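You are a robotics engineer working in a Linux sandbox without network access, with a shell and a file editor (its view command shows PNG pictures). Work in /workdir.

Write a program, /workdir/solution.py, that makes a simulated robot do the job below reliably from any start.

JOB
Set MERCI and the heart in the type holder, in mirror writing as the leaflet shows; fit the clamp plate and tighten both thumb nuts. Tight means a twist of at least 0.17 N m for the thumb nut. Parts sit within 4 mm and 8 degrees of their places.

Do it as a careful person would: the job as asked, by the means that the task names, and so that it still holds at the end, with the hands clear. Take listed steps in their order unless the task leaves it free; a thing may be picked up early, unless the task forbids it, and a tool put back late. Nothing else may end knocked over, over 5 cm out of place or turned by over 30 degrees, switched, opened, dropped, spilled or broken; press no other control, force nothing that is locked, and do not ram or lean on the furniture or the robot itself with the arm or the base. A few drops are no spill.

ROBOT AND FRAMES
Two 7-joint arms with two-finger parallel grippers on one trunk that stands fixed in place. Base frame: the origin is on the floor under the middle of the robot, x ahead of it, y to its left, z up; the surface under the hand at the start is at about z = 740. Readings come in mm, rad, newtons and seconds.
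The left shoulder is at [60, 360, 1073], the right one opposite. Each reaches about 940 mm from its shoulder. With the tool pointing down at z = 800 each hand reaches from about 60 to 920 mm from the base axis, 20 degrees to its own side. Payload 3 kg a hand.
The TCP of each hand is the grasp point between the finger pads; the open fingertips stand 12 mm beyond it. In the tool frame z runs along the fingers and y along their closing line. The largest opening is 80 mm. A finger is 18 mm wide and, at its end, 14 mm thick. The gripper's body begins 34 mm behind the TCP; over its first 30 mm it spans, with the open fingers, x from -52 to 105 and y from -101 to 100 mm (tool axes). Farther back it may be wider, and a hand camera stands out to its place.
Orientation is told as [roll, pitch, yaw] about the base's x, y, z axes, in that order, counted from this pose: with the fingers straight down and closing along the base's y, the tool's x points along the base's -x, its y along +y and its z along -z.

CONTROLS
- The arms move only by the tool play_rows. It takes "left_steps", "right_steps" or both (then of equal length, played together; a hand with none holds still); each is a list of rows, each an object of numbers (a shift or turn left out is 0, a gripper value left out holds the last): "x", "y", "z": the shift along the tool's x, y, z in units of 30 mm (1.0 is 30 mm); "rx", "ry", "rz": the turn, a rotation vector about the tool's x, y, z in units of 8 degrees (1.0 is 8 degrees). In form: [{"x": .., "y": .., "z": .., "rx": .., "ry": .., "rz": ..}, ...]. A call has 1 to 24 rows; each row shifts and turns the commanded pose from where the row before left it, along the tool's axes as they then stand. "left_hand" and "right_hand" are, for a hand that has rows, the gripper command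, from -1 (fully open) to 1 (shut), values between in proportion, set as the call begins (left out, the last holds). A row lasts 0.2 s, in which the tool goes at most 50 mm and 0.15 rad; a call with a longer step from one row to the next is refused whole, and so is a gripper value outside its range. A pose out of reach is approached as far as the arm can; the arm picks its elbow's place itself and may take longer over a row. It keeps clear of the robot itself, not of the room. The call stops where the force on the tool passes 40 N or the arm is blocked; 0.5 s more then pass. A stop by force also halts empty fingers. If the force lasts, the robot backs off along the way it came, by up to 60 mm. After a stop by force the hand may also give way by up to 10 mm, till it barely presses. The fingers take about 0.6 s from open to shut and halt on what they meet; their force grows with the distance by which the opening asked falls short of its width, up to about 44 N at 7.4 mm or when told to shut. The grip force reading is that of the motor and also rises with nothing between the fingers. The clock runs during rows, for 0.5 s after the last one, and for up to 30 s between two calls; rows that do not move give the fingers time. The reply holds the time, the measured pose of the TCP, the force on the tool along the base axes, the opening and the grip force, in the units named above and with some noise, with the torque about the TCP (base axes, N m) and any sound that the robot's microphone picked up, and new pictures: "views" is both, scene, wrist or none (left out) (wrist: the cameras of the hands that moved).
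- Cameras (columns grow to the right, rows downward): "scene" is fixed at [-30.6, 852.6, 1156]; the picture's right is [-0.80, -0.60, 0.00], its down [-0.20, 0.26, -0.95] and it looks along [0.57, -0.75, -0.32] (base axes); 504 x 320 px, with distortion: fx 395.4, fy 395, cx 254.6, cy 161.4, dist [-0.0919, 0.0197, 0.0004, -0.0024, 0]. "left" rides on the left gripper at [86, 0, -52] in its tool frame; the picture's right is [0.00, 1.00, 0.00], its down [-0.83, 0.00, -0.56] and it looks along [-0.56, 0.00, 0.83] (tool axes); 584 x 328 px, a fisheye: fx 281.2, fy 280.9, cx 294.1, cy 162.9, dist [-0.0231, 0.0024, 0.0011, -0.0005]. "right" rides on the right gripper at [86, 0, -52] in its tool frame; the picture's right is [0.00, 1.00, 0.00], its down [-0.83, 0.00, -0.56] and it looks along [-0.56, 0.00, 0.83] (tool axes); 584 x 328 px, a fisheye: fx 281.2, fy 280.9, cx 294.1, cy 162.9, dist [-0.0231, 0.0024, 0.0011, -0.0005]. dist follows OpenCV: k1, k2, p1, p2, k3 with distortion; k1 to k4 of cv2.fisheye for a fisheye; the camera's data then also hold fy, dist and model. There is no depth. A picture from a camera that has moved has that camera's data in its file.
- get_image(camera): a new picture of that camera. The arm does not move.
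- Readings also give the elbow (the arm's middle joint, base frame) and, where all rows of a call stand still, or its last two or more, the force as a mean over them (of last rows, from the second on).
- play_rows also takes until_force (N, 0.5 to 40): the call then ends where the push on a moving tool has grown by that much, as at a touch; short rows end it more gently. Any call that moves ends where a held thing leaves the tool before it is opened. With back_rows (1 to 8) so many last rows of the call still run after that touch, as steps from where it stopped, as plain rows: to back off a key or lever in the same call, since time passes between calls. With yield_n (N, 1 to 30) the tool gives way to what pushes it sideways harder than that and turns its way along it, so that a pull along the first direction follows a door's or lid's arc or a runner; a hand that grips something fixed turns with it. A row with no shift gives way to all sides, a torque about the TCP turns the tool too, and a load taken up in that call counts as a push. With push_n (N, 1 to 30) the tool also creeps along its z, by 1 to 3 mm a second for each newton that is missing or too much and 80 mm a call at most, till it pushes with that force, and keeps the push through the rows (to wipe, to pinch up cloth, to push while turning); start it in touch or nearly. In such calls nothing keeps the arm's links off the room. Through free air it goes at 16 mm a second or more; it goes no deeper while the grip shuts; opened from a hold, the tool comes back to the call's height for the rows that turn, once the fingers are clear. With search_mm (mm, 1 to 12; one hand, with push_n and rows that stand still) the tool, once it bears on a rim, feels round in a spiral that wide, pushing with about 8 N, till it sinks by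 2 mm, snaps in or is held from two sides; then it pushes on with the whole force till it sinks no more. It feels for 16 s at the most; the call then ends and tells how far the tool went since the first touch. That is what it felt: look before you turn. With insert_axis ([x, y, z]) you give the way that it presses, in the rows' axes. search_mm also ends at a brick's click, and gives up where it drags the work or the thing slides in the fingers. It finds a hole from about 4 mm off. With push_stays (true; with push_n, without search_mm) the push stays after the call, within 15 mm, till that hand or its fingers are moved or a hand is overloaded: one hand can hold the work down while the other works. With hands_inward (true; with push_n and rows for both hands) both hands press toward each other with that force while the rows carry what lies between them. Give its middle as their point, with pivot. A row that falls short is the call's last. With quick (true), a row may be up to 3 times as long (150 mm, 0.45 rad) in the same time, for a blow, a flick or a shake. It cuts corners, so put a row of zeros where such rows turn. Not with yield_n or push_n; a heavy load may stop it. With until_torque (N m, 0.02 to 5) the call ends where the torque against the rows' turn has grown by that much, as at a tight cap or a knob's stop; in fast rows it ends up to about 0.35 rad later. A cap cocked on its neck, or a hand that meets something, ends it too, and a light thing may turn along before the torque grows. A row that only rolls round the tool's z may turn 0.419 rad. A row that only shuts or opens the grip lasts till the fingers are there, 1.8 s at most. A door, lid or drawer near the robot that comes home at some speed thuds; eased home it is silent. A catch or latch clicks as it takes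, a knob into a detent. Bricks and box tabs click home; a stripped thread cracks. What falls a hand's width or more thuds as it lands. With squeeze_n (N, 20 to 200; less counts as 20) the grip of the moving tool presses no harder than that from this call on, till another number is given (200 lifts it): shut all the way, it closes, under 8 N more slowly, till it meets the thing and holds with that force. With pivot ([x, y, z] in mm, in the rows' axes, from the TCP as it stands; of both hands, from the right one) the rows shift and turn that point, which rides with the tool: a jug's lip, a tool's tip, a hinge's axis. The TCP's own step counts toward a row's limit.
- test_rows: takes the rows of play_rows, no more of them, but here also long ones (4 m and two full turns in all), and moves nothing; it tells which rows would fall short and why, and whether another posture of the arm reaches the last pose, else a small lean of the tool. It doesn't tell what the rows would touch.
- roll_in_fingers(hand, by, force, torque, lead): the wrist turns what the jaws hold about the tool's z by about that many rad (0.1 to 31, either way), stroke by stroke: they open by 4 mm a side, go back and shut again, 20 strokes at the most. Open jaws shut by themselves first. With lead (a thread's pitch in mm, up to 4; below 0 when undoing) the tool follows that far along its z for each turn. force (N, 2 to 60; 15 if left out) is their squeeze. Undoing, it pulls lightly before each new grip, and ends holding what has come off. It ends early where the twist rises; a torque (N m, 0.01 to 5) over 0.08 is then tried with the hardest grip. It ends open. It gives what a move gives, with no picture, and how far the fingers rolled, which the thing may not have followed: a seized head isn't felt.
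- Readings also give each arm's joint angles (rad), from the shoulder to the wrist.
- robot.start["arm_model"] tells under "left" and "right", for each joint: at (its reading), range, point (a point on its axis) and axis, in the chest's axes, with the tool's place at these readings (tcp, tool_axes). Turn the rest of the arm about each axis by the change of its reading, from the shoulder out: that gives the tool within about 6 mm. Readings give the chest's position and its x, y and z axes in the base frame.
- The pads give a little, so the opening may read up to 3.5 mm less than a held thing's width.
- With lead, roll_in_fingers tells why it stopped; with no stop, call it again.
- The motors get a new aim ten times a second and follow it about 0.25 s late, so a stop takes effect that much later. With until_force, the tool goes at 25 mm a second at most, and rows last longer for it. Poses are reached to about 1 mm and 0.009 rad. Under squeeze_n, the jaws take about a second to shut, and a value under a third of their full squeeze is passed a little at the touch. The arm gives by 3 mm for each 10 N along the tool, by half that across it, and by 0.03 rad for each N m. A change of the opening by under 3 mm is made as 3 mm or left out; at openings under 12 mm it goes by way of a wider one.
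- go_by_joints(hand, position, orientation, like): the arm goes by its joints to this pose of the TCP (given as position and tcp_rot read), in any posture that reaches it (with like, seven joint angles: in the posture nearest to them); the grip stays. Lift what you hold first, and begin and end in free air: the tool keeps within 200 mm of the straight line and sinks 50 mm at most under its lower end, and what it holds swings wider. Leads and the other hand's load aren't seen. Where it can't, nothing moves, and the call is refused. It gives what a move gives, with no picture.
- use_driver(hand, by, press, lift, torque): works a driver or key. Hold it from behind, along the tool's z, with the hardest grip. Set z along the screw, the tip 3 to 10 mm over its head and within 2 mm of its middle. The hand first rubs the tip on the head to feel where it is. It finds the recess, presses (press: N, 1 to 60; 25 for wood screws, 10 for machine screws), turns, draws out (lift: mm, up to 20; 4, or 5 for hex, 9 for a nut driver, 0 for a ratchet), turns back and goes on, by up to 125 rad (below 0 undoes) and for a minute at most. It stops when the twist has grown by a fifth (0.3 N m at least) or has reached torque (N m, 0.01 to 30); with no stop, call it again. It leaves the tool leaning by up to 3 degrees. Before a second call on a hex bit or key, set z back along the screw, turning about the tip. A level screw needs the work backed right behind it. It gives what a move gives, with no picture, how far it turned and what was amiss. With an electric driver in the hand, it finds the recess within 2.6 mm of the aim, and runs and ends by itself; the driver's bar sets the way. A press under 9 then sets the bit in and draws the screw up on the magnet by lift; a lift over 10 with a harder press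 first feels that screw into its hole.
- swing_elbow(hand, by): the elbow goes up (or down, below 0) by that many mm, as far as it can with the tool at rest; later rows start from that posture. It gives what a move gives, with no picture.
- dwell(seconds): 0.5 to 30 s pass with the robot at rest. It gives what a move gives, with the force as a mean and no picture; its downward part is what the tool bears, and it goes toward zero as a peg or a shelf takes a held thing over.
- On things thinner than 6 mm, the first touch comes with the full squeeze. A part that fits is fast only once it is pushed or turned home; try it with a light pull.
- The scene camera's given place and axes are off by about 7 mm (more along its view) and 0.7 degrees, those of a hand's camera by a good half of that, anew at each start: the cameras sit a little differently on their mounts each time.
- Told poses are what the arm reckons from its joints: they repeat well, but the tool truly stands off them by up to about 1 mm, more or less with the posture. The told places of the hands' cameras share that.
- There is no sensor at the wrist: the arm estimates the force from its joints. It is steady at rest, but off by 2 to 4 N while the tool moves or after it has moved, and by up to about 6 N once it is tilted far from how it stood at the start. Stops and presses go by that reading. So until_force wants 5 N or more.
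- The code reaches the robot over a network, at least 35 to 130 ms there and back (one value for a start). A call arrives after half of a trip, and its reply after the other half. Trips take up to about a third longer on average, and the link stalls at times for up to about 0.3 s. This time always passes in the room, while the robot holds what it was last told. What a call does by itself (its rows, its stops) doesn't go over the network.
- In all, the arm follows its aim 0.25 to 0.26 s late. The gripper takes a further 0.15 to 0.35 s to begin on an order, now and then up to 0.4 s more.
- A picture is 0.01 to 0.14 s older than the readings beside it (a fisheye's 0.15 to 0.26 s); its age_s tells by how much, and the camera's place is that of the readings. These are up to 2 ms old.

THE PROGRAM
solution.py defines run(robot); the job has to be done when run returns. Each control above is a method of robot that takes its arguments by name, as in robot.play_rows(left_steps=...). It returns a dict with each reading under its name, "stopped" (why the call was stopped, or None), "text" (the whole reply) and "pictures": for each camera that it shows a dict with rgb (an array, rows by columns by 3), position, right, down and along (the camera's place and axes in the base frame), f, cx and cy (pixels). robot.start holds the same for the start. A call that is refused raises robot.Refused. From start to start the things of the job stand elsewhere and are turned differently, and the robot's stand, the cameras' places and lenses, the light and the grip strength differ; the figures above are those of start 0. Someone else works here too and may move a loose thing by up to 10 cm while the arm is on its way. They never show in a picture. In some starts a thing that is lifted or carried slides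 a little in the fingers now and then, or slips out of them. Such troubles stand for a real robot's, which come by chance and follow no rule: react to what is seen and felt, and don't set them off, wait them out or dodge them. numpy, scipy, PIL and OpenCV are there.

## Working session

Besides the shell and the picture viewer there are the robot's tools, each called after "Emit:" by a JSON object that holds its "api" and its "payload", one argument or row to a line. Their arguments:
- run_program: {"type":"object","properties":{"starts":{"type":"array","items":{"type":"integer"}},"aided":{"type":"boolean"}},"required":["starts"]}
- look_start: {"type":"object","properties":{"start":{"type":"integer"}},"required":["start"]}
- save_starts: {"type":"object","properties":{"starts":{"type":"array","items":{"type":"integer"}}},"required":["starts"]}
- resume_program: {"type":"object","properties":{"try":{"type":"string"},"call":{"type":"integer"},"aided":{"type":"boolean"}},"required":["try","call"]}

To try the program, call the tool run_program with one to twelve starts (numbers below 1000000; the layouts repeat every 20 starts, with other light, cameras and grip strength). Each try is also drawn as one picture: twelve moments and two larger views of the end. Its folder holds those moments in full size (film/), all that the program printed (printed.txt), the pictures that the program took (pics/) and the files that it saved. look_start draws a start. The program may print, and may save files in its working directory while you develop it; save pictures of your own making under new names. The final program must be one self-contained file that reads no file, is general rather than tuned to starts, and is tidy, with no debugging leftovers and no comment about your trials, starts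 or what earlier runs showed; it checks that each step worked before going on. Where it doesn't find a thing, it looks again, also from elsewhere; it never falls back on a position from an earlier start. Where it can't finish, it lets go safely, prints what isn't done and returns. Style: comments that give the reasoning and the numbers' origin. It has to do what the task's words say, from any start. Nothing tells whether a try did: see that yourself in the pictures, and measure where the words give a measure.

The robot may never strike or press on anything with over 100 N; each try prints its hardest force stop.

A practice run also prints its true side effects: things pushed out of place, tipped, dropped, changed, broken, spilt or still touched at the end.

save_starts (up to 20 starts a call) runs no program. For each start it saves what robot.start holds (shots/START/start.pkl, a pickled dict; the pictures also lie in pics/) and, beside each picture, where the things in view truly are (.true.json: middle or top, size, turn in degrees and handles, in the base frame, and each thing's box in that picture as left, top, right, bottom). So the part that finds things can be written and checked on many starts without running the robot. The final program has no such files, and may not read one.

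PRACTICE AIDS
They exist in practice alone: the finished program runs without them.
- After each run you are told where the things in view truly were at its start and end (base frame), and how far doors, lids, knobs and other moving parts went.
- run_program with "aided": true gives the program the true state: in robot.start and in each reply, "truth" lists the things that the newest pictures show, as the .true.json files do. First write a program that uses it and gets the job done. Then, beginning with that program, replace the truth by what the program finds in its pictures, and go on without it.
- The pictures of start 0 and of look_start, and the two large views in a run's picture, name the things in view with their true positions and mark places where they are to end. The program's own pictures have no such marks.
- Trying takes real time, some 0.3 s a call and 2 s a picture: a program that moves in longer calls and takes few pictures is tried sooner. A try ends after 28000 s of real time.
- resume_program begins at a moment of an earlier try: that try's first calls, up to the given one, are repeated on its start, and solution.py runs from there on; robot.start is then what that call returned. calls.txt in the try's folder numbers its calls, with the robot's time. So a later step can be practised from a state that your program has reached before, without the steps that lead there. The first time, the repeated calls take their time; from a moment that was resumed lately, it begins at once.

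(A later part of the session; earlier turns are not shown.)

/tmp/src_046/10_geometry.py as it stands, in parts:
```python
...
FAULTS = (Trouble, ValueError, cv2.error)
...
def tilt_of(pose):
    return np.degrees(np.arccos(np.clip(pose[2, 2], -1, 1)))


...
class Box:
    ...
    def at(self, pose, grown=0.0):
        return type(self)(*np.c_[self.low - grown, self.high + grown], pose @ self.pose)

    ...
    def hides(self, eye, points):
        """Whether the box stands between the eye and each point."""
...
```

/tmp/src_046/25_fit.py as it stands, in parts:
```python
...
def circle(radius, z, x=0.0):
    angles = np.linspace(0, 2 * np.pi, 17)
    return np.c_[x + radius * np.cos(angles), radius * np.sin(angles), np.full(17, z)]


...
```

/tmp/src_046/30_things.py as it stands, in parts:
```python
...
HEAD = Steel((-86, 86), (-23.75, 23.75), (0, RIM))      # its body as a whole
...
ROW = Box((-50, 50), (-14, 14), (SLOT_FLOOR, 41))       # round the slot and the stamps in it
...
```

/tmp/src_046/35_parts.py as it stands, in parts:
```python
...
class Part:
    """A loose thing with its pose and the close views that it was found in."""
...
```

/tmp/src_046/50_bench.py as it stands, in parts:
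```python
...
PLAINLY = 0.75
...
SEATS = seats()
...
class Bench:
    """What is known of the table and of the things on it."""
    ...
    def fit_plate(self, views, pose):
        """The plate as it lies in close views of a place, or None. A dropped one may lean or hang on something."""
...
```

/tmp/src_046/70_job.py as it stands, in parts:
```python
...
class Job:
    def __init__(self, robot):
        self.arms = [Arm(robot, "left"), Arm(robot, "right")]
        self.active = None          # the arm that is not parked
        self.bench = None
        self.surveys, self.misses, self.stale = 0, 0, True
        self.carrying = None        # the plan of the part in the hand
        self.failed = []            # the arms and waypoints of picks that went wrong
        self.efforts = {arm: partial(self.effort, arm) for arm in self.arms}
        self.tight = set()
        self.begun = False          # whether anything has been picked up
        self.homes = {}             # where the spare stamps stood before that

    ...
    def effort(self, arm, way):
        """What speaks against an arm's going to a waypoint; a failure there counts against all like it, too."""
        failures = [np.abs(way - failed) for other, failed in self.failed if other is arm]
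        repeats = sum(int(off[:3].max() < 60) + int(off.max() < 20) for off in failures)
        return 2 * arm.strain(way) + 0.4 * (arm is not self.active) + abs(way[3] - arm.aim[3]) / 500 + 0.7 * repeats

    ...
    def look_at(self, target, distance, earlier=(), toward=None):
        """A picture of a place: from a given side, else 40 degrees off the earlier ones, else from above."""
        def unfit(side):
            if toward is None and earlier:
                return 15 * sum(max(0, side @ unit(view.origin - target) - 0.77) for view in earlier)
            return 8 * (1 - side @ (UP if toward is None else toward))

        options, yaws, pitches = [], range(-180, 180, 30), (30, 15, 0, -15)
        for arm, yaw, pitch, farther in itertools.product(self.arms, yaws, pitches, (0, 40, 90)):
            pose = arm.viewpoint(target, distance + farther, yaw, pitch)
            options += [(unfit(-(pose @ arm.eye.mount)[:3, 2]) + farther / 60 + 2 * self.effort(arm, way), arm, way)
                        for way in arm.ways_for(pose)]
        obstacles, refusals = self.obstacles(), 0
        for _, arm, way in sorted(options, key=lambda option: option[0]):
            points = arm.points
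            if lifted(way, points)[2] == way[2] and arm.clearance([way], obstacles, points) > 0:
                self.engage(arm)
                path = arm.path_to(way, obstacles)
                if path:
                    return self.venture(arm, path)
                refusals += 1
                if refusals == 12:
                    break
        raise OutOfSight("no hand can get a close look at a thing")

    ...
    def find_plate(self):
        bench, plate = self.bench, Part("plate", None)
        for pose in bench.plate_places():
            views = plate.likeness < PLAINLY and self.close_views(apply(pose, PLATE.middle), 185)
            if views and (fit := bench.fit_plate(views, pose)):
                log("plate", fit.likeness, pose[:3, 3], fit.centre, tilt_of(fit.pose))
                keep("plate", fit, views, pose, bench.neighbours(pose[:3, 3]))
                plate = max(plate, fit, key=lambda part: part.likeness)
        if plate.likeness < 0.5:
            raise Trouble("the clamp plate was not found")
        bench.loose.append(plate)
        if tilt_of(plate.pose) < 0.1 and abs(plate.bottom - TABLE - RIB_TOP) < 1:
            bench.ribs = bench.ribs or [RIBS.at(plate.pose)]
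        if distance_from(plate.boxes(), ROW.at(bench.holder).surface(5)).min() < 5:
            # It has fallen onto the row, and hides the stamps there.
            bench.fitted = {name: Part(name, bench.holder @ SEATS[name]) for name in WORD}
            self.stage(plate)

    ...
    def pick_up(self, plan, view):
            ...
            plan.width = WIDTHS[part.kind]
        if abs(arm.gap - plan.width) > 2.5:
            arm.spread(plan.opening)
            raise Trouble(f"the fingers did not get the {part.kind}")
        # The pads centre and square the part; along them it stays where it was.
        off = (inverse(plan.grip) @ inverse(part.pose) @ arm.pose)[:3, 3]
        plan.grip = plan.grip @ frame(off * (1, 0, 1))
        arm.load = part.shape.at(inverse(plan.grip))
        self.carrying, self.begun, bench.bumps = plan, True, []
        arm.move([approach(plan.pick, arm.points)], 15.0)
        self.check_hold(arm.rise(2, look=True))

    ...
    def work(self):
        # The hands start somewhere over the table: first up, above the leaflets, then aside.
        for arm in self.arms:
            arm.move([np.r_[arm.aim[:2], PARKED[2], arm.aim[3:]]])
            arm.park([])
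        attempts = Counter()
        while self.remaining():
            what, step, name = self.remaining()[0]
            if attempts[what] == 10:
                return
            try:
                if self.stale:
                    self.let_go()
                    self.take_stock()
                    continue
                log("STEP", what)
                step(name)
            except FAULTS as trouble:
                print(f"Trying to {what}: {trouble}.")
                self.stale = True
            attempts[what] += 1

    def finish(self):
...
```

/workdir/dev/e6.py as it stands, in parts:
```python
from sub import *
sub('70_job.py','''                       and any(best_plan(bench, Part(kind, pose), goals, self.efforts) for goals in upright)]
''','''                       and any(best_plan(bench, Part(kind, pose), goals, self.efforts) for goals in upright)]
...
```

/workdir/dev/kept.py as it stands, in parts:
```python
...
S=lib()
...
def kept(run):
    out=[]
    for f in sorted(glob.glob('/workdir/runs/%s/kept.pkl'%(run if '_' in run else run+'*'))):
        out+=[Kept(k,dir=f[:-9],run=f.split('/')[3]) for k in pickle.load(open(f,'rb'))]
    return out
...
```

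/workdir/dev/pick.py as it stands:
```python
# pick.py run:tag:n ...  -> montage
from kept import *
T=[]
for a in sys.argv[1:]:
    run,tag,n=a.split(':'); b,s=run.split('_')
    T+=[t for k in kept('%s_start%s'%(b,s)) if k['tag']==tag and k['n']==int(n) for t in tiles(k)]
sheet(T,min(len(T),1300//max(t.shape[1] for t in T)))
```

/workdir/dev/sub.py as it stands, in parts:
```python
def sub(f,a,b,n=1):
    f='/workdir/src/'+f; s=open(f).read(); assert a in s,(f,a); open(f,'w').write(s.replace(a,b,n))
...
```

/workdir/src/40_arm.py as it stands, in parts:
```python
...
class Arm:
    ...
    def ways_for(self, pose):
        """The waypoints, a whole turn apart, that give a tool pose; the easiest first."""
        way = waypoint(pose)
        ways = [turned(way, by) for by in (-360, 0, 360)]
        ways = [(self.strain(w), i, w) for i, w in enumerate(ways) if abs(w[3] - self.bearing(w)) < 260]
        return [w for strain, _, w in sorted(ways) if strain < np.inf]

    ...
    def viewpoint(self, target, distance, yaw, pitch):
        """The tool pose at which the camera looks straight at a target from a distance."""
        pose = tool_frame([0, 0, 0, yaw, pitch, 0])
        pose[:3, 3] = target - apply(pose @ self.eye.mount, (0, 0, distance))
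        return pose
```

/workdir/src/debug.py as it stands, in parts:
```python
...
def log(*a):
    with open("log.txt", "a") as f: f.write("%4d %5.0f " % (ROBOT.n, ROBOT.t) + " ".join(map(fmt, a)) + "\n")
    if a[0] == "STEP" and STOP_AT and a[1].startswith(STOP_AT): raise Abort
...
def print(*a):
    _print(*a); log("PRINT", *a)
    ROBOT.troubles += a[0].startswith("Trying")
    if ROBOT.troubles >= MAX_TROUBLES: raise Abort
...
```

View /workdir/pics/m1.png

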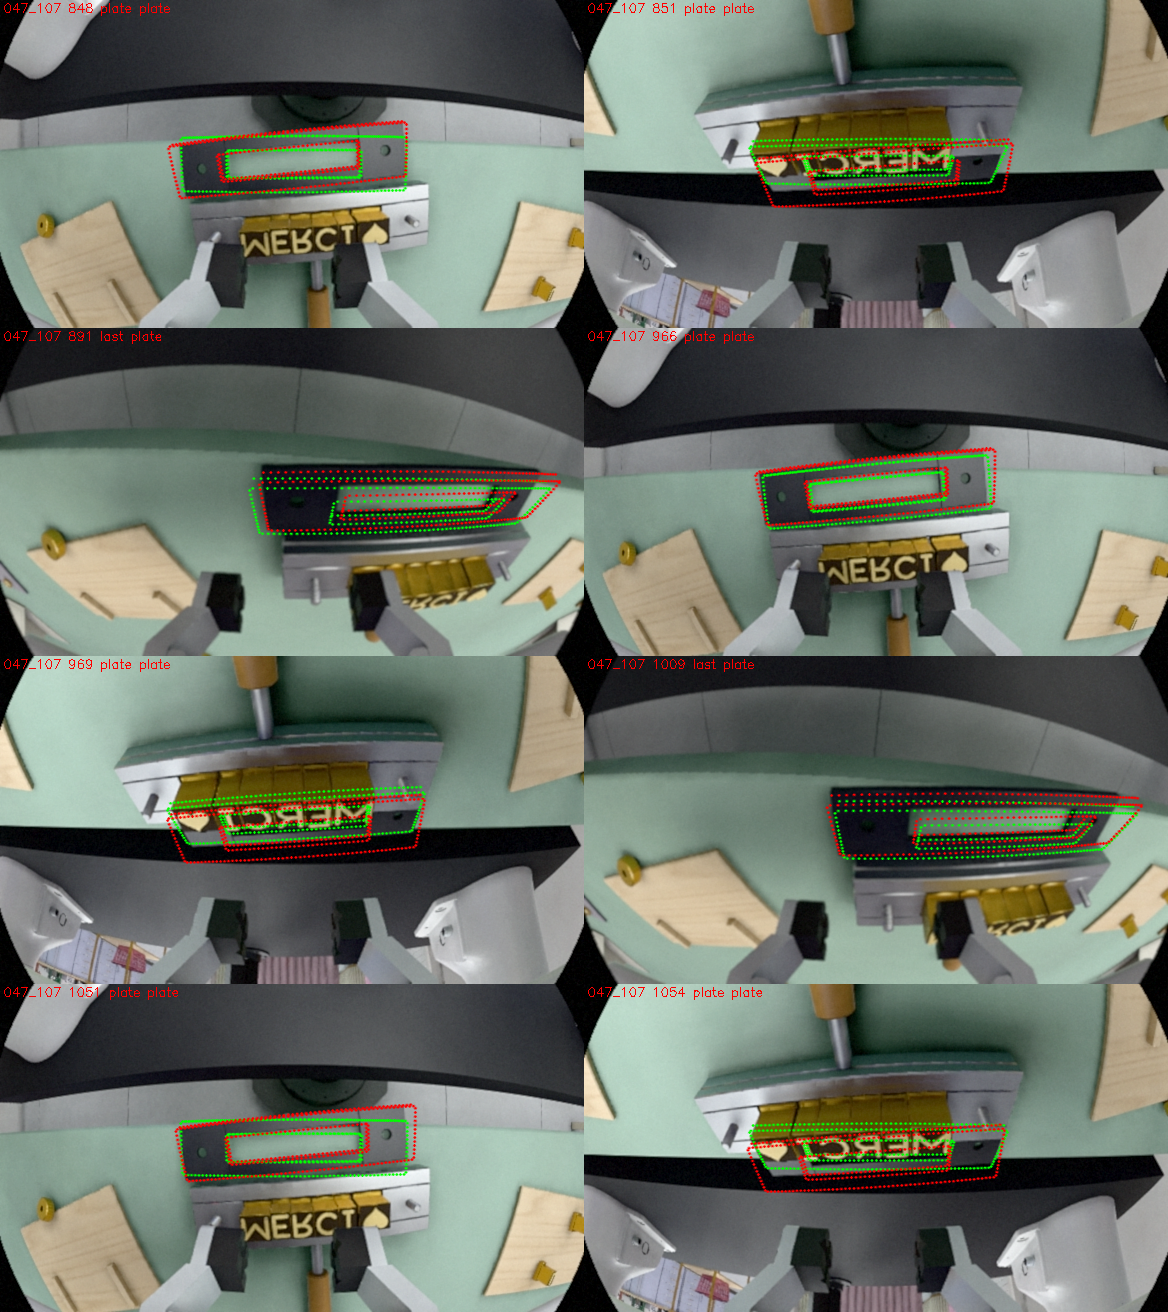

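```bash
cd /workdir && cat src/40_arm.py
```

```text
# ----------------------------------------------------------------------------- the arms

# The hand in tool axes, from its description and from its outline in the other hand's camera.
FINGERTIP = 12.0
HAND_BODY = [
    Box((-24, 24), (-102, 102), (-155, -34)),
    Box((-52, -30), (-16, 16), (-80, -44)),                                     # housing opposite the camera
    Box((-13, 13), (-14, 14), (-13, 13), frame((92, 0, -64), pitch=-34)),       # camera
    Box((26, 80), (-6, 6), (-98, -66)),                                         # its stalk
]
HAND_POINTS = np.vstack([box.surface(12) for box in HAND_BODY])
# The left hand's waiting place, which the right one mirrors: well above the leaflets, which are 265 mm high.
PARKED = (340, 670, 1120, 20, 0, 0)


def finger_boxes(gap):
    """Both fingers at an opening: 14.5 mm thick at the tip, spreading to 27 mm at the root."""
    boxes = []
    for half_width, inner, outer, z in ((9, 0, 14.5, (-8, FINGERTIP)), (10, 8, 20, (-16, -8)), (11, 8, 27, (-34, -16))):
        for side in (-1, 1):
            boxes.append(Box((-half_width, half_width), sorted(side * (gap / 2 + np.array([inner, outer]))), z))
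    return boxes


def hand_points(gap, load=()):
    """Points on the hand, its fingers and the boxes (in tool axes) that it carries."""
    return np.vstack([HAND_POINTS] + [box.surface(4.5) for box in finger_boxes(gap)]
                     + [box.surface(8) for box in load])


def between(a, b, shift, turn):
    """Waypoints from just after a up to b, at most shift mm and turn degrees apart."""
    yaw, pitch, roll = np.abs(b[3:] - a[3:])
    count = max(1, int(np.ceil(max(np.linalg.norm(b[:3] - a[:3]) / shift, np.hypot(yaw + roll, pitch) / turn))))
    return [a + (b - a) * i / count for i in range(1, count + 1)]


def along_path(start, path, shift, turn):
    ways = []
    for a, b in zip([start] + list(path), path):
        ways += between(a, b, shift, turn)
    return ways


def rows_through(start, ways):
    """play_rows steps (units of 30 mm and 8 degrees, in tool axes) that lead through waypoints."""
    rows, last = [], tool_frame(start)
    for way in ways:
        pose = tool_frame(way)
        step = inverse(last) @ pose
        turn = Rotation.from_matrix(step[:3, :3]).as_rotvec(degrees=True)
        rows.append(dict(zip(("x", "y", "z", "rx", "ry", "rz"), np.r_[step[:3, 3] / 30, turn / 8].tolist())))
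        last = pose
    return rows


def raised(way, by):
    return way + [0, 0, by, 0, 0, 0]


def turned(way, by):
    return way + [0, 0, 0, by, 0, 0]


def lifted(way, points, extra=0.0):
    """A waypoint raised till the hand's points pass over all but the leaflets: a stamp in the holder is 41 mm high."""
    return raised(way, max(0, TABLE + 48 + extra - apply(tool_frame(way), points)[:, 2].min()))


class Arm:
    """One arm: its readings, its motions and its camera."""

    # Link lengths from arm_model: shoulder to elbow, elbow to wrist, wrist to the hand's axis, and on to the TCP.
    UPPER, FOREARM, CRANK, HAND = 326.6, 392.8, 88.0, 207.0
    FOREARM_BEND = np.arctan2(82.5, 384)
    MAX_ROWS = 24

    def __init__(self, robot, side):
        self.robot, self.side, self.reply = robot, side, robot.start
        self.sign = 1 if side == "left" else -1
        model = robot.start["arm_model"][side]
        self.shoulder = np.array(robot.start["chest position"]) + model["point"][0]
        self.twist_range = np.degrees(model["range"][6])
        self.aim = waypoint(self.pose)
        self.opening = 80.0
        self.load = []
        self.eye = Eye(self.pose, robot.start["pictures"][side])
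        self.calibrated = False
        self.parked_joints = None

    def reading(self, name):
        return np.array(self.reply[f"{self.side}_{name}"])

    @property
    def pose(self):
        roll, pitch, yaw = np.degrees(self.reading("tcp_rot"))
        return tool_frame(np.r_[self.reading("position"), yaw, pitch, roll])

    @property
    def where(self):
        return waypoint(self.pose, self.aim[3])

    @property
    def gap(self):
        return float(self.reading("finger_gap"))

    @property
    def points(self):
        return hand_points(self.gap, self.load)

    def mirrored(self, way):
        """This arm's counterpart of a waypoint of the left arm."""
        return np.array(way, float) * (1, self.sign, 1, self.sign, 1, self.sign)

    # -- what the arm can reach

    def posture(self, way):
        """Elbow, wrist, wrist bend and last joint's angle with the elbow up, which the arm prefers."""
        pose = tool_frame(way)
        axis = pose[:3, 2]
        head = pose[:3, 3] - self.HAND * axis
        back = (self.shoulder - head) * [1, 1, 0]
        for _ in range(4):
            back = unit(back - (back @ axis) * axis)
            wrist = head + self.CRANK * back
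            span = np.linalg.norm(wrist - self.shoulder)
            out = (wrist - self.shoulder) / span
            over = unit(UP - out[2] * out)
            angle = np.arccos(np.clip((span ** 2 + self.FOREARM ** 2 - self.UPPER ** 2)
                                      / (2 * span * self.FOREARM), -1, 1))
            forearm = np.cos(angle + self.FOREARM_BEND) * out - np.sin(angle + self.FOREARM_BEND) * over
            # The small second term keeps the wrist's hinge defined where hand and forearm line up.
            hinge = np.cross(forearm, axis)
            plane = np.cross(over, out)
            hinge = unit(hinge * np.sign(hinge @ plane) + 0.1 * plane)
            back = np.cross(hinge, axis)
        elbow = wrist - self.FOREARM * (np.cos(angle) * out - np.sin(angle) * over)
        bend = np.degrees(np.arctan2(-forearm @ back, forearm @ axis))
        twist = -np.degrees(np.arctan2(np.cross(back, pose[:3, 0]) @ axis, back @ pose[:3, 0]))
        rough = way[3] - self.bearing(way)
        return elbow, wrist, bend, self.sign * (rough + wrap(twist - rough))

    def bearing(self, way):
        return np.degrees(np.arctan2(way[1] - self.shoulder[1], way[0] - self.shoulder[0]))

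    def strain(self, way):
        """0 for an easy pose, over 1 where the elbow would have to swing far out, infinite out of reach."""
        _, wrist, bend, twist = self.posture(way)
        span = np.linalg.norm(wrist - self.shoulder)
        spare = min(twist - self.twist_range[0], self.twist_range[1] - twist)
        # The elbow is straight at a span of 719 mm and folded to its stop at 213 mm.
        if not 140 < span < 705 or spare < -15 or bend < -30:
            return np.inf
        # Far across the body the shoulder joints come to their stops, and the wrist meets the other arm
        # from 230 mm off its shoulder on.
        across = np.linalg.norm(wrist - self.shoulder * (1, -1, 1))
        return np.maximum(0, [(span - 660) / 60, (290 - span) / 70, (20 - spare) / 20, (15 - bend) / 20,
                              (-55 - self.sign * self.bearing(way)) / 12, (260 - across) / 30]).sum()

    def ways_for(self, pose):
        """The waypoints, a whole turn apart, that give a tool pose; the easiest first."""
        way = waypoint(pose)
        ways = [turned(way, by) for by in (-360, 0, 360)]
        ways = [(self.strain(w), i, w) for i, w in enumerate(ways) if abs(w[3] - self.bearing(w)) < 260]
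        return [w for strain, _, w in sorted(ways) if strain < np.inf]

    def clearance(self, ways, obstacles, points, give_up=0.0):
        """Least distance of the hand's points, the wrist and the forearm from the obstacles."""
        least = np.inf
        for way in ways:
            pose = tool_frame(way)
            elbow, wrist, _, _ = self.posture(way)
            hand = apply(pose, points)
            # The links are about 50 mm in radius; 10 mm more allow for another place of the elbow.
            links = np.vstack([apply(pose, [(0, 0, -z) for z in (160, 207, 245)]), np.linspace(wrist, elbow, 6)])
            for box in obstacles:
                least = min(least, box.distance(links).min() - 60)
                if box.distance(way[:3]) < 200:
                    least = min(least, box.distance(hand).min())
            if least < give_up:
                break
        return least

    def reaches(self, path):
        """Ask the robot whether it can follow a path from here, clear of itself."""
        rows = rows_through(self.aim, along_path(self.aim, path, 400, 60))
        if len(rows) > self.MAX_ROWS:
            return False
        try:
            return "fall short" not in self.robot.test_rows(**{f"{self.side}_steps": rows})["text"]
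        except self.robot.Refused:
            return False

    def route(self, start, goal, obstacles, points):
        """Free paths to a goal, the shortest first: up, across and down, by way of one more point if need be."""
        if self.clearance([goal], obstacles, points) < 0:
            return
        options = []
        for extra in (0, 70, 160, 290):
            a, b = lifted(start, points, extra), lifted(goal, points, extra)
            options.append([a, b])
            for dx, dy in itertools.product((0, -70, 70, -150, 150), (0, -120, 120)):
                via = (a + b) / 2 + [dx, dy, 0, 0, 0, 0]
                options.append([a, via, b])
                options.append([a, np.r_[via[:3], a[3:]], np.r_[via[:3], b[3:]], b])

        def length(path):
            ways = np.array([start] + path + [goal])
            return np.linalg.norm(np.diff(ways[:, :3], axis=0), axis=1).sum() + 30 * len(path)

        allowed = max(1.0, self.strain(start), self.strain(goal)) + 0.8
        # The start itself may be a little too near to something that has been seen since.
        least = min(0, self.clearance([start], obstacles, points))
        for path in sorted(options, key=length):
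            ways = along_path(path[0], path[1:], 30, 12)
            if max(map(self.strain, ways)) <= allowed and self.clearance(ways, obstacles, points, least) >= least:
                yield [w for w, before in zip(path, [start] + path) if np.abs(w - before).max() > 0.01] + [goal]

    def path_to(self, goal, obstacles, then=()):
        """A free path from here that the robot agrees to follow, along with some further waypoints."""
        paths = self.route(self.aim, goal, obstacles, self.points)
        return next((path for path in itertools.islice(paths, 6) if self.reaches(path + list(then))), None)

    # -- motions

    def call(self, control, **arguments):
        try:
            self.reply = getattr(self.robot, control)(**arguments)
        except self.robot.Refused as refusal:
            raise Trouble(f"the robot refused a call ({refusal})")
        return self.reply["stopped"]

    def play(self, rows, **options):
        return self.call("play_rows", **{f"{self.side}_steps": rows}, **options)

    def spread(self, opening, **options):
        """Move the fingers and wait for them."""
        if opening != self.opening:
            self.opening = opening
            self.play([{}], **{f"{self.side}_hand": 1 - opening / 40}, **options)

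    def move(self, path, shift=40.0, look=False):
        """Follow waypoints through free air; with look, end at rest and return the camera's view."""
        ways = along_path(self.aim, path, shift, min(8.0, shift / 2))
        # A picture is up to 0.26 s old and the arm 0.25 s late: one more row lets both catch up.
        ways += ways[-1:] * look
        for first in range(0, len(ways), self.MAX_ROWS):
            part = ways[first:first + self.MAX_ROWS]
            views = "wrist" if look and first + self.MAX_ROWS >= len(ways) else "none"
            # After fast rows the arm may still lag by some mm; then it gets one more.
            for part in (part, part[-1:]):
                stopped = self.play(rows_through(self.aim, part), views=views)
                self.aim = part[-1]
                miss = self.where - self.aim
                if stopped or np.linalg.norm(miss[:3]) < 3:
                    break
            if stopped or np.linalg.norm(miss[:3]) > 6 or np.abs(miss[3:]).max() > 3:
                log("miss", stopped, miss, self.aim, self.reading("joint angles") * 57.3)
                self.aim = self.where
                if stopped:
                    raise Trouble(f"the {self.side} arm was {stopped}")
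                raise Stalled(f"the {self.side} arm did not get where it was sent")
        # The robot does not tell its commanded pose. Poses scatter evenly about it, so a running
        # mean of the misses keeps the two from drifting apart after stops.
        self.aim = self.aim + 0.25 * miss
        return View(self.eye, self.pose, self.gap, self.reply["pictures"][self.side]) if look else None

    def follow(self, path, look=False):
        view = self.move(path, 25.0 if self.load else 45.0, look)
        # An elbow that had to swing out stays there, in the way of the other arm, unless it is brought back.
        if self.strain(self.aim) < 0.3 and self.reading("elbow")[2] < self.posture(self.aim)[0][2] - 40:
            log("swing", self.side, self.aim, self.reading("elbow"), self.posture(self.aim)[0])
            self.call("swing_elbow", hand=self.side, by=300)
        return view

    def go(self, goal, obstacles, look=False):
        """Go to a waypoint; if there is no way from here, or the arm stalls, by way of its waiting place."""
        with suppress(Stalled):
            if path := self.path_to(goal, obstacles):
                return self.follow(path, look)
        self.park(obstacles)
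        if path := self.path_to(goal, obstacles):
            return self.follow(path, look)
        raise Trouble(f"the {self.side} arm has no free way")

    def park(self, obstacles):
        """Go to the side and into the usual posture, since the joints can wind toward their stops."""
        goal = self.mirrored(PARKED)
        # Where it can't get there, it rises as far as it can, and is then free to go by its joints.
        for path in (self.path_to(goal, obstacles), None):
            with suppress(Stalled):
                self.follow(path or [np.r_[self.aim[:2], goal[2], self.aim[3:]]])
                break
        if self.parked_joints is None:
            self.parked_joints = self.reading("joint angles")
        if np.abs(self.aim - goal).max() > 5 or np.abs(self.reading("joint angles") - self.parked_joints).max() > 0.5:
            log("unwind", self.side, self.aim, self.reading("joint angles") * 10)
            self.call("go_by_joints", hand=self.side, position=goal[:3].tolist(),
                      orientation=np.radians(goal[:2:-1]).tolist(), like=self.parked_joints.tolist())
            self.aim = waypoint(self.pose)

    def press(self, goal, shift=2.0, force=6.0):
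        """Creep toward a goal till something resists, and tell how far short of it the tool is.

        The force estimate wanders by up to 4 N; short rows keep the overshoot of a stop to a few N.
        """
        ways = between(self.aim, goal, shift, 3.0)
        for first in range(0, len(ways), self.MAX_ROWS):
            part = ways[first:first + self.MAX_ROWS]
            if self.play(rows_through(self.aim, part), until_force=force):
                self.aim = self.where
                break
            self.aim = part[-1]
        return float(np.linalg.norm(self.where[:3] - goal[:3]))

    def rise(self, extra=0.0, look=False):
        """Go straight up, clear of the things on the table."""
        return self.move([lifted(self.aim, self.points, extra)], 15.0, look)

    def viewpoint(self, target, distance, yaw, pitch):
        """The tool pose at which the camera looks straight at a target from a distance."""
        pose = tool_frame([0, 0, 0, yaw, pitch, 0])
        pose[:3, 3] = target - apply(pose @ self.eye.mount, (0, 0, distance))
        return pose
```

```bash
cd /workdir && cat src/10_geometry.py src/30_things.py
```

```text
"""Set MERCI and the heart in the type holder, fit the clamp plate and tighten both thumb nuts.

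The hand cameras survey the table from above and then look at each thing from near, where its known shape
is fitted to the pictures. Every part is looked at again before it is gripped, in the fingers and in its
seat. After any trouble the table is surveyed anew, and the work goes on from what is found there.
"""
import copy
import itertools
from collections import Counter
from contextlib import suppress
from functools import cache, cached_property, lru_cache, partial

import cv2
import numpy as np
from scipy.optimize import least_squares
from scipy.spatial.transform import Rotation

# Lengths are in mm and angles in degrees, unless a name or a comment says otherwise.
TABLE = 740.0
UP = np.array([0.0, 0.0, 1.0])


class Trouble(Exception):
    """A step did not work out; the caller may look again and retry."""


class Stalled(Trouble):
    """An arm has come to a joint's stop or too near the robot itself, without touching anything."""


class OutOfSight(Trouble):
    """No hand's camera can get near a place."""


# A fit may also break down on a picture that shows nothing of what was expected.
FAULTS = (Trouble, ValueError, cv2.error)


# ----------------------------------------------------------------------------- frames and boxes

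def frame(position=(0, 0, 0), yaw=0.0, pitch=0.0, roll=0.0):
    """4 x 4 pose: turned about x, then y, then z, then shifted."""
    pose = np.eye(4)
    pose[:3, :3] = Rotation.from_euler("xyz", [roll, pitch, yaw], degrees=True).as_matrix()
    pose[:3, 3] = position
    return pose


def nudge(step):
    """The small motion given by a shift and a rotation vector (rad)."""
    pose = np.eye(4)
    pose[:3, :3] = cv2.Rodrigues(np.array(step[3:6], float))[0]
    pose[:3, 3] = step[:3]
    return pose


def inverse(pose):
    back = np.eye(4)
    back[:3, :3] = pose[:3, :3].T
    back[:3, 3] = -pose[:3, 3] @ pose[:3, :3]
    return back


def apply(pose, points):
    return np.asarray(points, float) @ pose[:3, :3].T + pose[:3, 3]


def unit(v):
    return v / (np.linalg.norm(v, axis=-1, keepdims=True) + 1e-12)


def wrap(angle, period=360.0):
    return (angle + period / 2) % period - period / 2


def tilt_of(pose):
    return np.degrees(np.arccos(np.clip(pose[2, 2], -1, 1)))


def turn_between(a, b):
    return np.degrees(np.arccos(np.clip((np.sum(a[:3, :3] * b[:3, :3]) - 1) / 2, -1, 1)))


def apart(a, b):
    """Distance over the table between two poses."""
    return np.hypot(*(a[:2, 3] - b[:2, 3]))


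FINGERS_DOWN = np.diag([-1.0, 1.0, -1.0, 1.0])


def tool_frame(way):
    """Pose of a waypoint (x, y, z, yaw, pitch, roll). A positive pitch lifts the camera's side."""
    return frame(way[:3], *way[3:]) @ FINGERS_DOWN


def waypoint(pose, near_yaw=0.0):
    """The reverse of tool_frame. The yaw counts on past half a turn, as the wrist joint does."""
    roll, pitch, yaw = Rotation.from_matrix((pose @ FINGERS_DOWN)[:3, :3]).as_euler("xyz", degrees=True)
    return np.r_[pose[:3, 3], near_yaw + wrap(yaw - near_yaw), pitch, roll]


class Box:
    """A box given by its extents along the axes of a pose."""

    def __init__(self, x, y, z, pose=None):
        self.low, self.high = np.array([x, y, z], float).T
        self.pose = np.eye(4) if pose is None else pose
        self.half = (self.high - self.low) / 2
        self.centre = apply(self.pose, (self.high + self.low) / 2)

    def at(self, pose, grown=0.0):
        return type(self)(*np.c_[self.low - grown, self.high + grown], pose @ self.pose)

    def corners(self):
        return apply(self.pose, list(itertools.product(*np.c_[self.low, self.high])))

    def surface(self, spacing):
        ticks = [np.linspace(a, b, int(np.ceil((b - a) / spacing)) + 1) for a, b in zip(self.low, self.high)]
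        points = np.stack(np.meshgrid(*ticks), -1).reshape(-1, 3)
        return apply(self.pose, points[((points == self.low) | (points == self.high)).any(1)])

    def distance(self, points):
        """Signed distance of points from the box, negative inside."""
        out = np.abs((points - self.centre) @ self.pose[:3, :3]) - self.half
        return np.linalg.norm(np.maximum(out, 0), axis=-1) + np.minimum(out.max(-1), 0)

    def hides(self, eye, points):
        """Whether the box stands between the eye and each point."""
        start = (eye - self.centre) @ self.pose[:3, :3]
        along = (points - eye) @ self.pose[:3, :3] + 1e-9
        a, b = (-self.half - start) / along, (self.half - start) / along
        enter, leave = np.minimum(a, b).max(-1), np.maximum(a, b).min(-1)
        return (enter < leave) & (leave > 0) & (enter < 1)


def distance_from(boxes, points):
    return np.min([box.distance(points) for box in boxes] + [np.full(np.shape(points)[:-1], np.inf)], 0)


# ----------------------------------------------------------------------------- the things

# All sizes were measured in close pictures and by touch. Every frame has its origin in the thing's underside.


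class Steel(Box):
    """A piece that can't be taken for a stamp, except where it is as black as a stamp's face."""


# The holder: x runs along the slot, y toward the handle.
SLOT_LENGTH, SLOT_FLOOR, RIM, STUD_X, STUD_TIP = 96.0, 12.0, 19.5, 68.5, 35.0
HEAD = Steel((-86, 86), (-23.75, 23.75), (0, RIM))      # its body as a whole
HANDLE = [Box((-4, 4), (23, 55), (6, 14)), Box((-10, 10), (50, 126), (0, 20))]
HOLDER = Shape([Box((-86, 86), (-23.75, 23.75), (0, SLOT_FLOOR)), *HANDLE]
               + [Box((-86, 86), y, (0, RIM)) for y in ((-23.75, -12.9), (12.9, 23.75))]
               + [Box(x, (-23.75, 23.75), (0, RIM)) for x in ((-86, -48.1), (48.1, 86))]
               + [Box((x - 3, x + 3), (-3, 3), (RIM, STUD_TIP)) for x in (-STUD_X, STUD_X)],
               [rectangle(86, 23.75, RIM), rectangle(48.1, 12.9, RIM)]
               + [[(x, -23.75, 0), (x, 23.75, 0)] for x in (-86, 86)]
               + [circle(2.6, STUD_TIP, x) for x in (-STUD_X, STUD_X)])
ROW = Box((-50, 50), (-14, 14), (SLOT_FLOOR, 41))       # round the slot and the stamps in it
HOLDER_PATTERN = {
    "other": ([(-86, 86, -23, 23)], [(-86, 86, 27, 42), (-86, 86, -42, -27), (-110, -89, -30, 30), (89, 110, -30, 30)]),
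    "brown": ([(-7, 7, 58, 120)], [(-26, -14, 58, 120), (14, 26, 58, 120)])}

PLATE_THICKNESS, RIB_TOP = 5.0, 14.0
PLATE = Shape([Steel((-84, 84), y, (0, PLATE_THICKNESS)) for y in ((10, 20), (-20, -10))]
              + [Steel(x, (-20, 20), (0, PLATE_THICKNESS)) for x in ((-84, -48.5), (48.5, 84))],
              [line for z in (0, PLATE_THICKNESS) for line in (rectangle(84, 20, z), rectangle(48.5, 10, z)[::-1])],
              dark=True)
RIBS = Box((-60, 60), (-32, 32), (-RIB_TOP, -1))     # round the two that carry it on its rest
# The plate is black, but grey where it mirrors a lamp.
PLATE_PATTERN = dict.fromkeys(("dark", "grey"), (
    [(-84, 84, 10, 20), (-84, 84, -20, -10), (-84, -49, -10, 10), (49, 84, -10, 10)],
    [(-44, 44, -6, 6), (-84, 84, 25, 33), (-84, 84, -33, -25), (-100, -88, -20, 20), (88, 100, -20, 20)]))

# A leaflet is an A3 sheet that leans back on a stand; its frame lies in the middle of its lower edge.
SHEET = frame(roll=63.2)
LEAFLET = Shape([Box((-210, 210), (0, 297), (-130, 0), SHEET)],
                [apply(SHEET, [(-210, 200, 0), (-210, 0, 0), (210, 0, 0), (210, 200, 0)])], 8.0)
LEAFLET_PATTERN = {"paper": ([(-210, 210, 3, 24)], [(-210, 210, -20, -3), (-240, -214, 0, 24), (214, 240, 0, 24)])}


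def pads(gap):
    """The edges of the black finger pads that the hand's own camera sees, in tool axes."""
    lines = []
    for side in (1, -1):
        for line in ([(8.8, 9.4, -3.5), (8.8, 9.3, 9)], [(8.8, 8, 9.9), (8.8, 2.5, 9.8)],
                     [(-9.2, 2.5, -4.9), (-9.2, 8, -4.9)]):
            lines.append([(x, side * (gap / 2 + y), z) for x, y, z in line][::side])
    return Shape([], lines, 1.0, dark=True)


def calibrate(eye, views):
    """Correct a camera's mount by the finger pads in its views, and tell what share of their edges fits.

    This ties the camera to the true fingers, which is what counts for gripping and fitting. It takes two
    different openings to tell the pads' distance from how much blur widens them.
    """
    best, best_mount = 0.0, eye.told
    # The told mount is off by up to 9 mm, which is 25 px at the pads: so the fit may need another beginning.
    for shift in sorted(itertools.product((-10, -5, 0, 5, 10), repeat=3), key=np.linalg.norm):
        eye.mount = eye.told @ frame(shift)
        for reach in (14, 10, 7, 5, 4, 3, 2, 2):
            # The turn, up to 0.6 degrees, is freed once the pads are near; they don't show that about the closing line.
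            leeway = np.r_[5, 5, 5, 1e-5, [0.004 if reach < 6 else 1e-5] * 2, 0.5]
            found = [Edges(pads(view.gap), view.tool, view, reach, on_hand=True) for view in views]
            terms = [(np.c_[e.by_mount, np.ones(e.count)], e, 0.6 * reach) for e in found]
            eye.mount = eye.mount @ nudge(solve(terms, np.r_[step_between(eye.told, eye.mount), 0], leeway))
        if agreement(found) > best:
            best, best_mount = agreement(found), eye.mount
        if best > 0.95:
            break
    eye.mount = best_mount
    return best
```

```bash
cd /workdir/dev && cat mock.py | head -70; cat > t89.py <<'E'
from mock import *
K=kept('047_start107')
B=S.Bench.__new__(S.Bench); B.loose=[]; B.fitted={}
get=lambda tag,n:[k for k in K if k['tag']==tag and k['n']==n][0]
B.holder=get('holder',846)['ref']
B.fitted={n:S.Part(n,B.holder@S.SEATS[n]) for n in S.WORD}
for n,extra in ((851,891),(969,1009),(1054,1082)):
    k=get('plate',n); V=k['V']; X=get('last',extra)['V']
    T=[t for v in V for t in v.truth or [] if 'clamp plate' in t['name']][0]
    for name,views in (('two',V),('first',V[:1]),('three',V+X),('clear two',V[:1]+X)):
        t0=time.time(); p=B.fit_plate(views,k['ref'])
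        print(n,name,'%.2f'%p.likeness,p.centre-T['centre'],'%.1f'%S.tilt_of(p.pose),'%.1f'%(time.time()-t0))
E
python3 t89.py
```

```text
from kept import *
import time
np.set_printoptions(suppress=True,precision=1,linewidth=200)
class FakeRobot:
    def __init__(s,n): s.start=pickle.load(open('/workdir/shots/%d/start.pkl'%n,'rb'))
def job_of(run,which=0):
    K=kept(run); J=S.Job(FakeRobot(int(run.split('start')[1])%20))
    V=[k for k in K if k['tag']=='survey'][which]['V']; J.bench=S.Bench(V); J.bench.holder=[k for k in K if k['tag']=='holder'][0]['ref']
    for a in J.arms: a.aim=a.mirrored(S.PARKED)
    return J,K
def lying(kind,rest,place,yaw):
    pose=S.rested(kind,S.frame((0,0,750),yaw)@rest); p=S.Part(kind,pose); p.pose=S.frame((place[0]-p.centre[0],place[1]-p.centre[1],740-p.bottom))@pose; return p
def state(run,n):
    """Job and Bench as they were at call n (roughly)"""
    K=[k for k in kept(run) if k['n']<=n]; J=S.Job(FakeRobot(int(run.split('start')[1])%20))
    J.bench=B=S.Bench([k for k in K if k['tag']=='survey'][0]['V']); B.views=[k for k in K if k['tag']=='survey'][-1]['V']
    B.holder=[k for k in K if k['tag']=='holder'][-1]['ref']
    for a in J.arms: a.aim=a.mirrored(S.PARKED)
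    return J,B,K
def part_of(k):
    p=S.Part(k['kind'],k['pose'],k['V']); p.marked=0.9; return p
851 two 0.55 [-0.  -3.6  9. ] 14.1 3.0
851 first 0.73 [-0.1 -0.4  0.5] 0.0 1.6
851 three 0.61 [ 0.2 -0.   0.5] 0.0 4.3
851 clear two 0.69 [ 0.2 -0.1  0.5] 0.0 0.9
969 two 0.54 [-0.7  2.6  9.4] 14.5 3.0
969 first 0.79 [-0.1 -0.3  0.5] 0.0 0.5
969 three 0.65 [ 0.1 -0.6  0.5] 0.0 4.4
969 clear two 0.74 [ 0.1 -0.7  0.5] 0.0 0.2
1054 two 0.56 [-0.6  2.5  9.1] 14.3 3.1
1054 first 0.74 [-0.1 -0.1  0.5] 0.0 1.5
1054 three 0.60 [ 0.3 -0.6  0.5] 0.0 4.2
1054 clear two 0.69 [ 0.3 -0.7  0.5] 0.0 3.0
```

```bash
cd /workdir/dev && cat sub.py && python3 - <<'E'
from sub import *
sub('70_job.py','''        options, yaws, pitches = [], range(-180, 180, 30), (30, 15, 0, -15)
        for arm, yaw, pitch, farther in itertools.product(self.arms, yaws, pitches, (0, 40, 90)):
            pose = arm.viewpoint(target, distance + farther, yaw, pitch)
            options += [(unfit(-(pose @ arm.eye.mount)[:3, 2]) + farther / 60 + 2 * self.effort(arm, way), arm, way)
                        for way in arm.ways_for(pose)]
''','''        # The holder and the row of stamps can hide what lies beside them.
        walls, ring = [box.at(self.bench.holder) for box in (HEAD, ROW)], target + circle(13, 0)
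        options, yaws, pitches = [], range(-180, 180, 30), (30, 15, 0, -15)
        for arm, yaw, pitch, farther in itertools.product(self.arms, yaws, pitches, (0, 40, 90)):
            pose = arm.viewpoint(target, distance + farther, yaw, pitch)
            camera = pose @ arm.eye.mount
            hidden = np.any([wall.hides(camera[:3, 3], ring) for wall in walls], 0).mean()
            cost = unfit(-camera[:3, 2]) + 4 * hidden + farther / 60
            options += [(cost + 2 * self.effort(arm, way), arm, way) for way in arm.ways_for(pose)]
''')
sub('70_job.py','''            if views and (fit := bench.fit_plate(views, pose)):
                log("plate"''','''            fit = views and bench.fit_plate(views, pose)
            if fit and 0.45 < fit.likeness < PLAINLY:
                # Two views that show it only in part leave it open how it leans.
                with suppress(OutOfSight):
                    for _ in range(2):
                        views.append(self.look_at(fit.centre, 185, views))
                fit = bench.fit_plate(views, pose)
            if fit:
                log("plate"''')
sub('70_job.py','''        self.surveys, self.misses, self.stale = 0, 0, True
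''','''        self.surveys, self.misses, self.stale = 0, 0, True
        self.fruitless = 0          # the troubles since something was last picked up or done
''')
sub('70_job.py','''        self.carrying, self.begun, bench.bumps = plan, True, []
''','''        self.carrying, self.begun, self.fruitless, bench.bumps = plan, True, 0, []
''')
sub('70_job.py','''            if attempts[what] == 10:
                return
''','''            if attempts[what] == 25 or self.fruitless == 8:
                return
''')
sub('70_job.py','''                step(name)
            except FAULTS as trouble:
                print(f"Trying to {what}: {trouble}.")
                self.stale = True
''','''                step(name)
                self.fruitless = 0
            except FAULTS as trouble:
                print(f"Trying to {what}: {trouble}.")
                self.stale, self.fruitless = True, self.fruitless + 1
''')
E
grep -n "PRINT\|STEP\|last look\|plan \|examine" ../runs/046_start84/log.txt | grep -n -B6 -A8 "M is not where" | cut -c1-200
```

```text
def sub(f,a,b,n=1):
    f='/workdir/src/'+f; s=open(f).read(); assert a in s,(f,a); open(f,'w').write(s.replace(a,b,n))
def between(f,a,b,new):
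    """replace from the start of a up to the start of b"""
    f='/workdir/src/'+f; s=open(f).read(); i=s.index(a); j=s.index(b,i+1) if b else len(s); open(f,'w').write(s[:i]+new+s[j:])
18-33: 170   331 STEP set the stamp M
19-34: 170   331 PRINT Trying to set the stamp M: no hand can take the M.
20-41: 218   434 examine [355.0 13.0 750.0] M True 0.78 0.80 0.68 [354.4 15.3 752.0] -105.11 92.67
21-42: 218   434 STEP set the stamp M
22-43: 218   434 plan M {'cramped': False} right [351.5 15.8 760.9 165.1 -7.3 -1.7] [505.8 -54.8 761.0 150.0 -10.0 -0.0] [0.0 9.0 16.2]
23-44: 221   455 last look M True 0.91 0.00 0.61 [-0.1 -0.3 -5.6 0.0 -1.6 0.1]
24:45: 221   455 PRINT Trying to set the stamp M: the M is not where it was.
25-52: 269   530 examine [355.0 16.0 750.0] M True 0.75 0.82 0.68 [353.8 15.4 751.9] -104.94 92.11
26-53: 269   530 STEP set the stamp M
27-54: 269   530 plan M {'cramped': False} right [351.1 16.0 759.3 165.1 0.1 -0.5] [505.8 -54.8 759.5 150.0 -2.0 -0.0] [0.0 7.5 16.2]
28-55: 272   548 last look M True 0.90 0.00 0.59 [-0.2 -0.3 -6.8 0.0 -1.6 0.1]
29:56: 272   548 PRINT Trying to set the stamp M: the M is not where it was.
30-63: 320   619 examine [355.0 16.0 750.0] M True 0.76 0.82 0.64 [353.9 15.5 751.9] -105.17 91.54
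31-64: 320   619 STEP set the stamp M
32-65: 320   619 plan M {'cramped': False} right [360.3 13.6 763.6 165.1 -32.5 -0.6] [508.1 105.5 763.5 150.0 -34.0 -0.0] [0.0 11.5 6.8]
33-66: 323   637 last look M True 0.59 0.84 0.59 [0.4 0.0 0.2 0.0 -0.8 0.0]
34-71: 344   671 examine [502.0 109.0 752.0] M True 0.85 0.76 0.83 [504.1 108.5 751.1] -120.60 98.05
35-72: 344   671 plan M {'cramped': False} right [493.6 114.8 763.0 149.4 50.0 -0.0] [511.9 103.3 768.3 150.0 -38.0 -0.0] [0.0 13.5 24.2]
36-73: 347   681 last look M True 0.91 0.00 0.81 [0.2 0.0 0.3 0.0 0.0 0.0]
37-78: 363   706 examine [502.0 109.0 755.6] M True 0.80 0.88 0.94 [503.9 108.8 753.8] -120.65 0.00
```

```bash
cd /workdir/dev && python3 pick.py 046_84:examine:218 046_84:last:221 046_84:last:272 046_84:last:323; sed -n 15,34p ../runs/046_start84/log.txt | cut -c1-200
```

```text
  87   175 examine [421.0 313.0 750.0] A True 0.88 0.83 0.89 [423.7 311.8 759.8] -89.18 0.00
  91   184 examine [355.0 433.0 750.0] M True 0.86 0.86 0.83 [356.5 432.2 753.8] -18.15 0.00
  91   184 STEP set the stamp M
  91   184 plan M {'fine': True} left [355.1 432.6 769.3 -18.2 20.0 0.0] [409.4 2.6 781.2 -92.3 20.0 0.0] [-1.5 0.0 29.2]
  94   192 last look M True 0.87 0.96 0.90 [-0.1 -0.3 0.0 0.0 0.0 0.0]
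  97   197 grip 17.70 18.00 [0.4 0.1 -0.7 -0.2 -0.0 -0.1]
  99   200 hold M 0.89 [-1.0 -0.0 0.0 0.0 -0.0 -0.0] 17.70
 102   205 INJECTED DROP M over [-7.4 -13.9 -16.7]
 103   206 PRINT Trying to set the stamp M: injected drop.
 137   249 find holder 0.69 0.97 [411.6 34.0 740.0] -92.26
 137   249 in place M 0.00 0.39 [0.5 -3.6 -0.0 -0.0 0.0 -8.2]
 139   254 neighbour E False 0.67 0.37 0.75 [8.5 7.6 0.0]
 141   256 neighbour I True 0.77 0.96 0.95 [-0.6 -1.4 0.0]
 149   274 swing right [354.4 14.2 804.7 150.0 -15.0 0.0] [307.1 -357.0 1285.9] [179.5 -219.3 1342.4]
 150   276 examine [364.0 19.0 750.0] M False 0.85 0.83 0.81 [356.9 15.5 748.5] -105.51 91.83
 152   285 unwind right [339.9 -670.1 1120.0 -20.0 0.0 -0.0] [-11.1 -4.4 2.4 23.8 1.1 11.9 -5.8]
 161   309 examine [304.0 7.0 750.0] E True 0.86 0.91 0.85 [304.0 10.1 746.0] -160.26 90.00
 170   331 examine [341.0 8.7 753.8] M True 0.78 0.84 0.67 [354.8 16.8 751.9] -103.77 92.26
 170   331 STEP set the stamp M
 170   331 PRINT Trying to set the stamp M: no hand can take the M.
```

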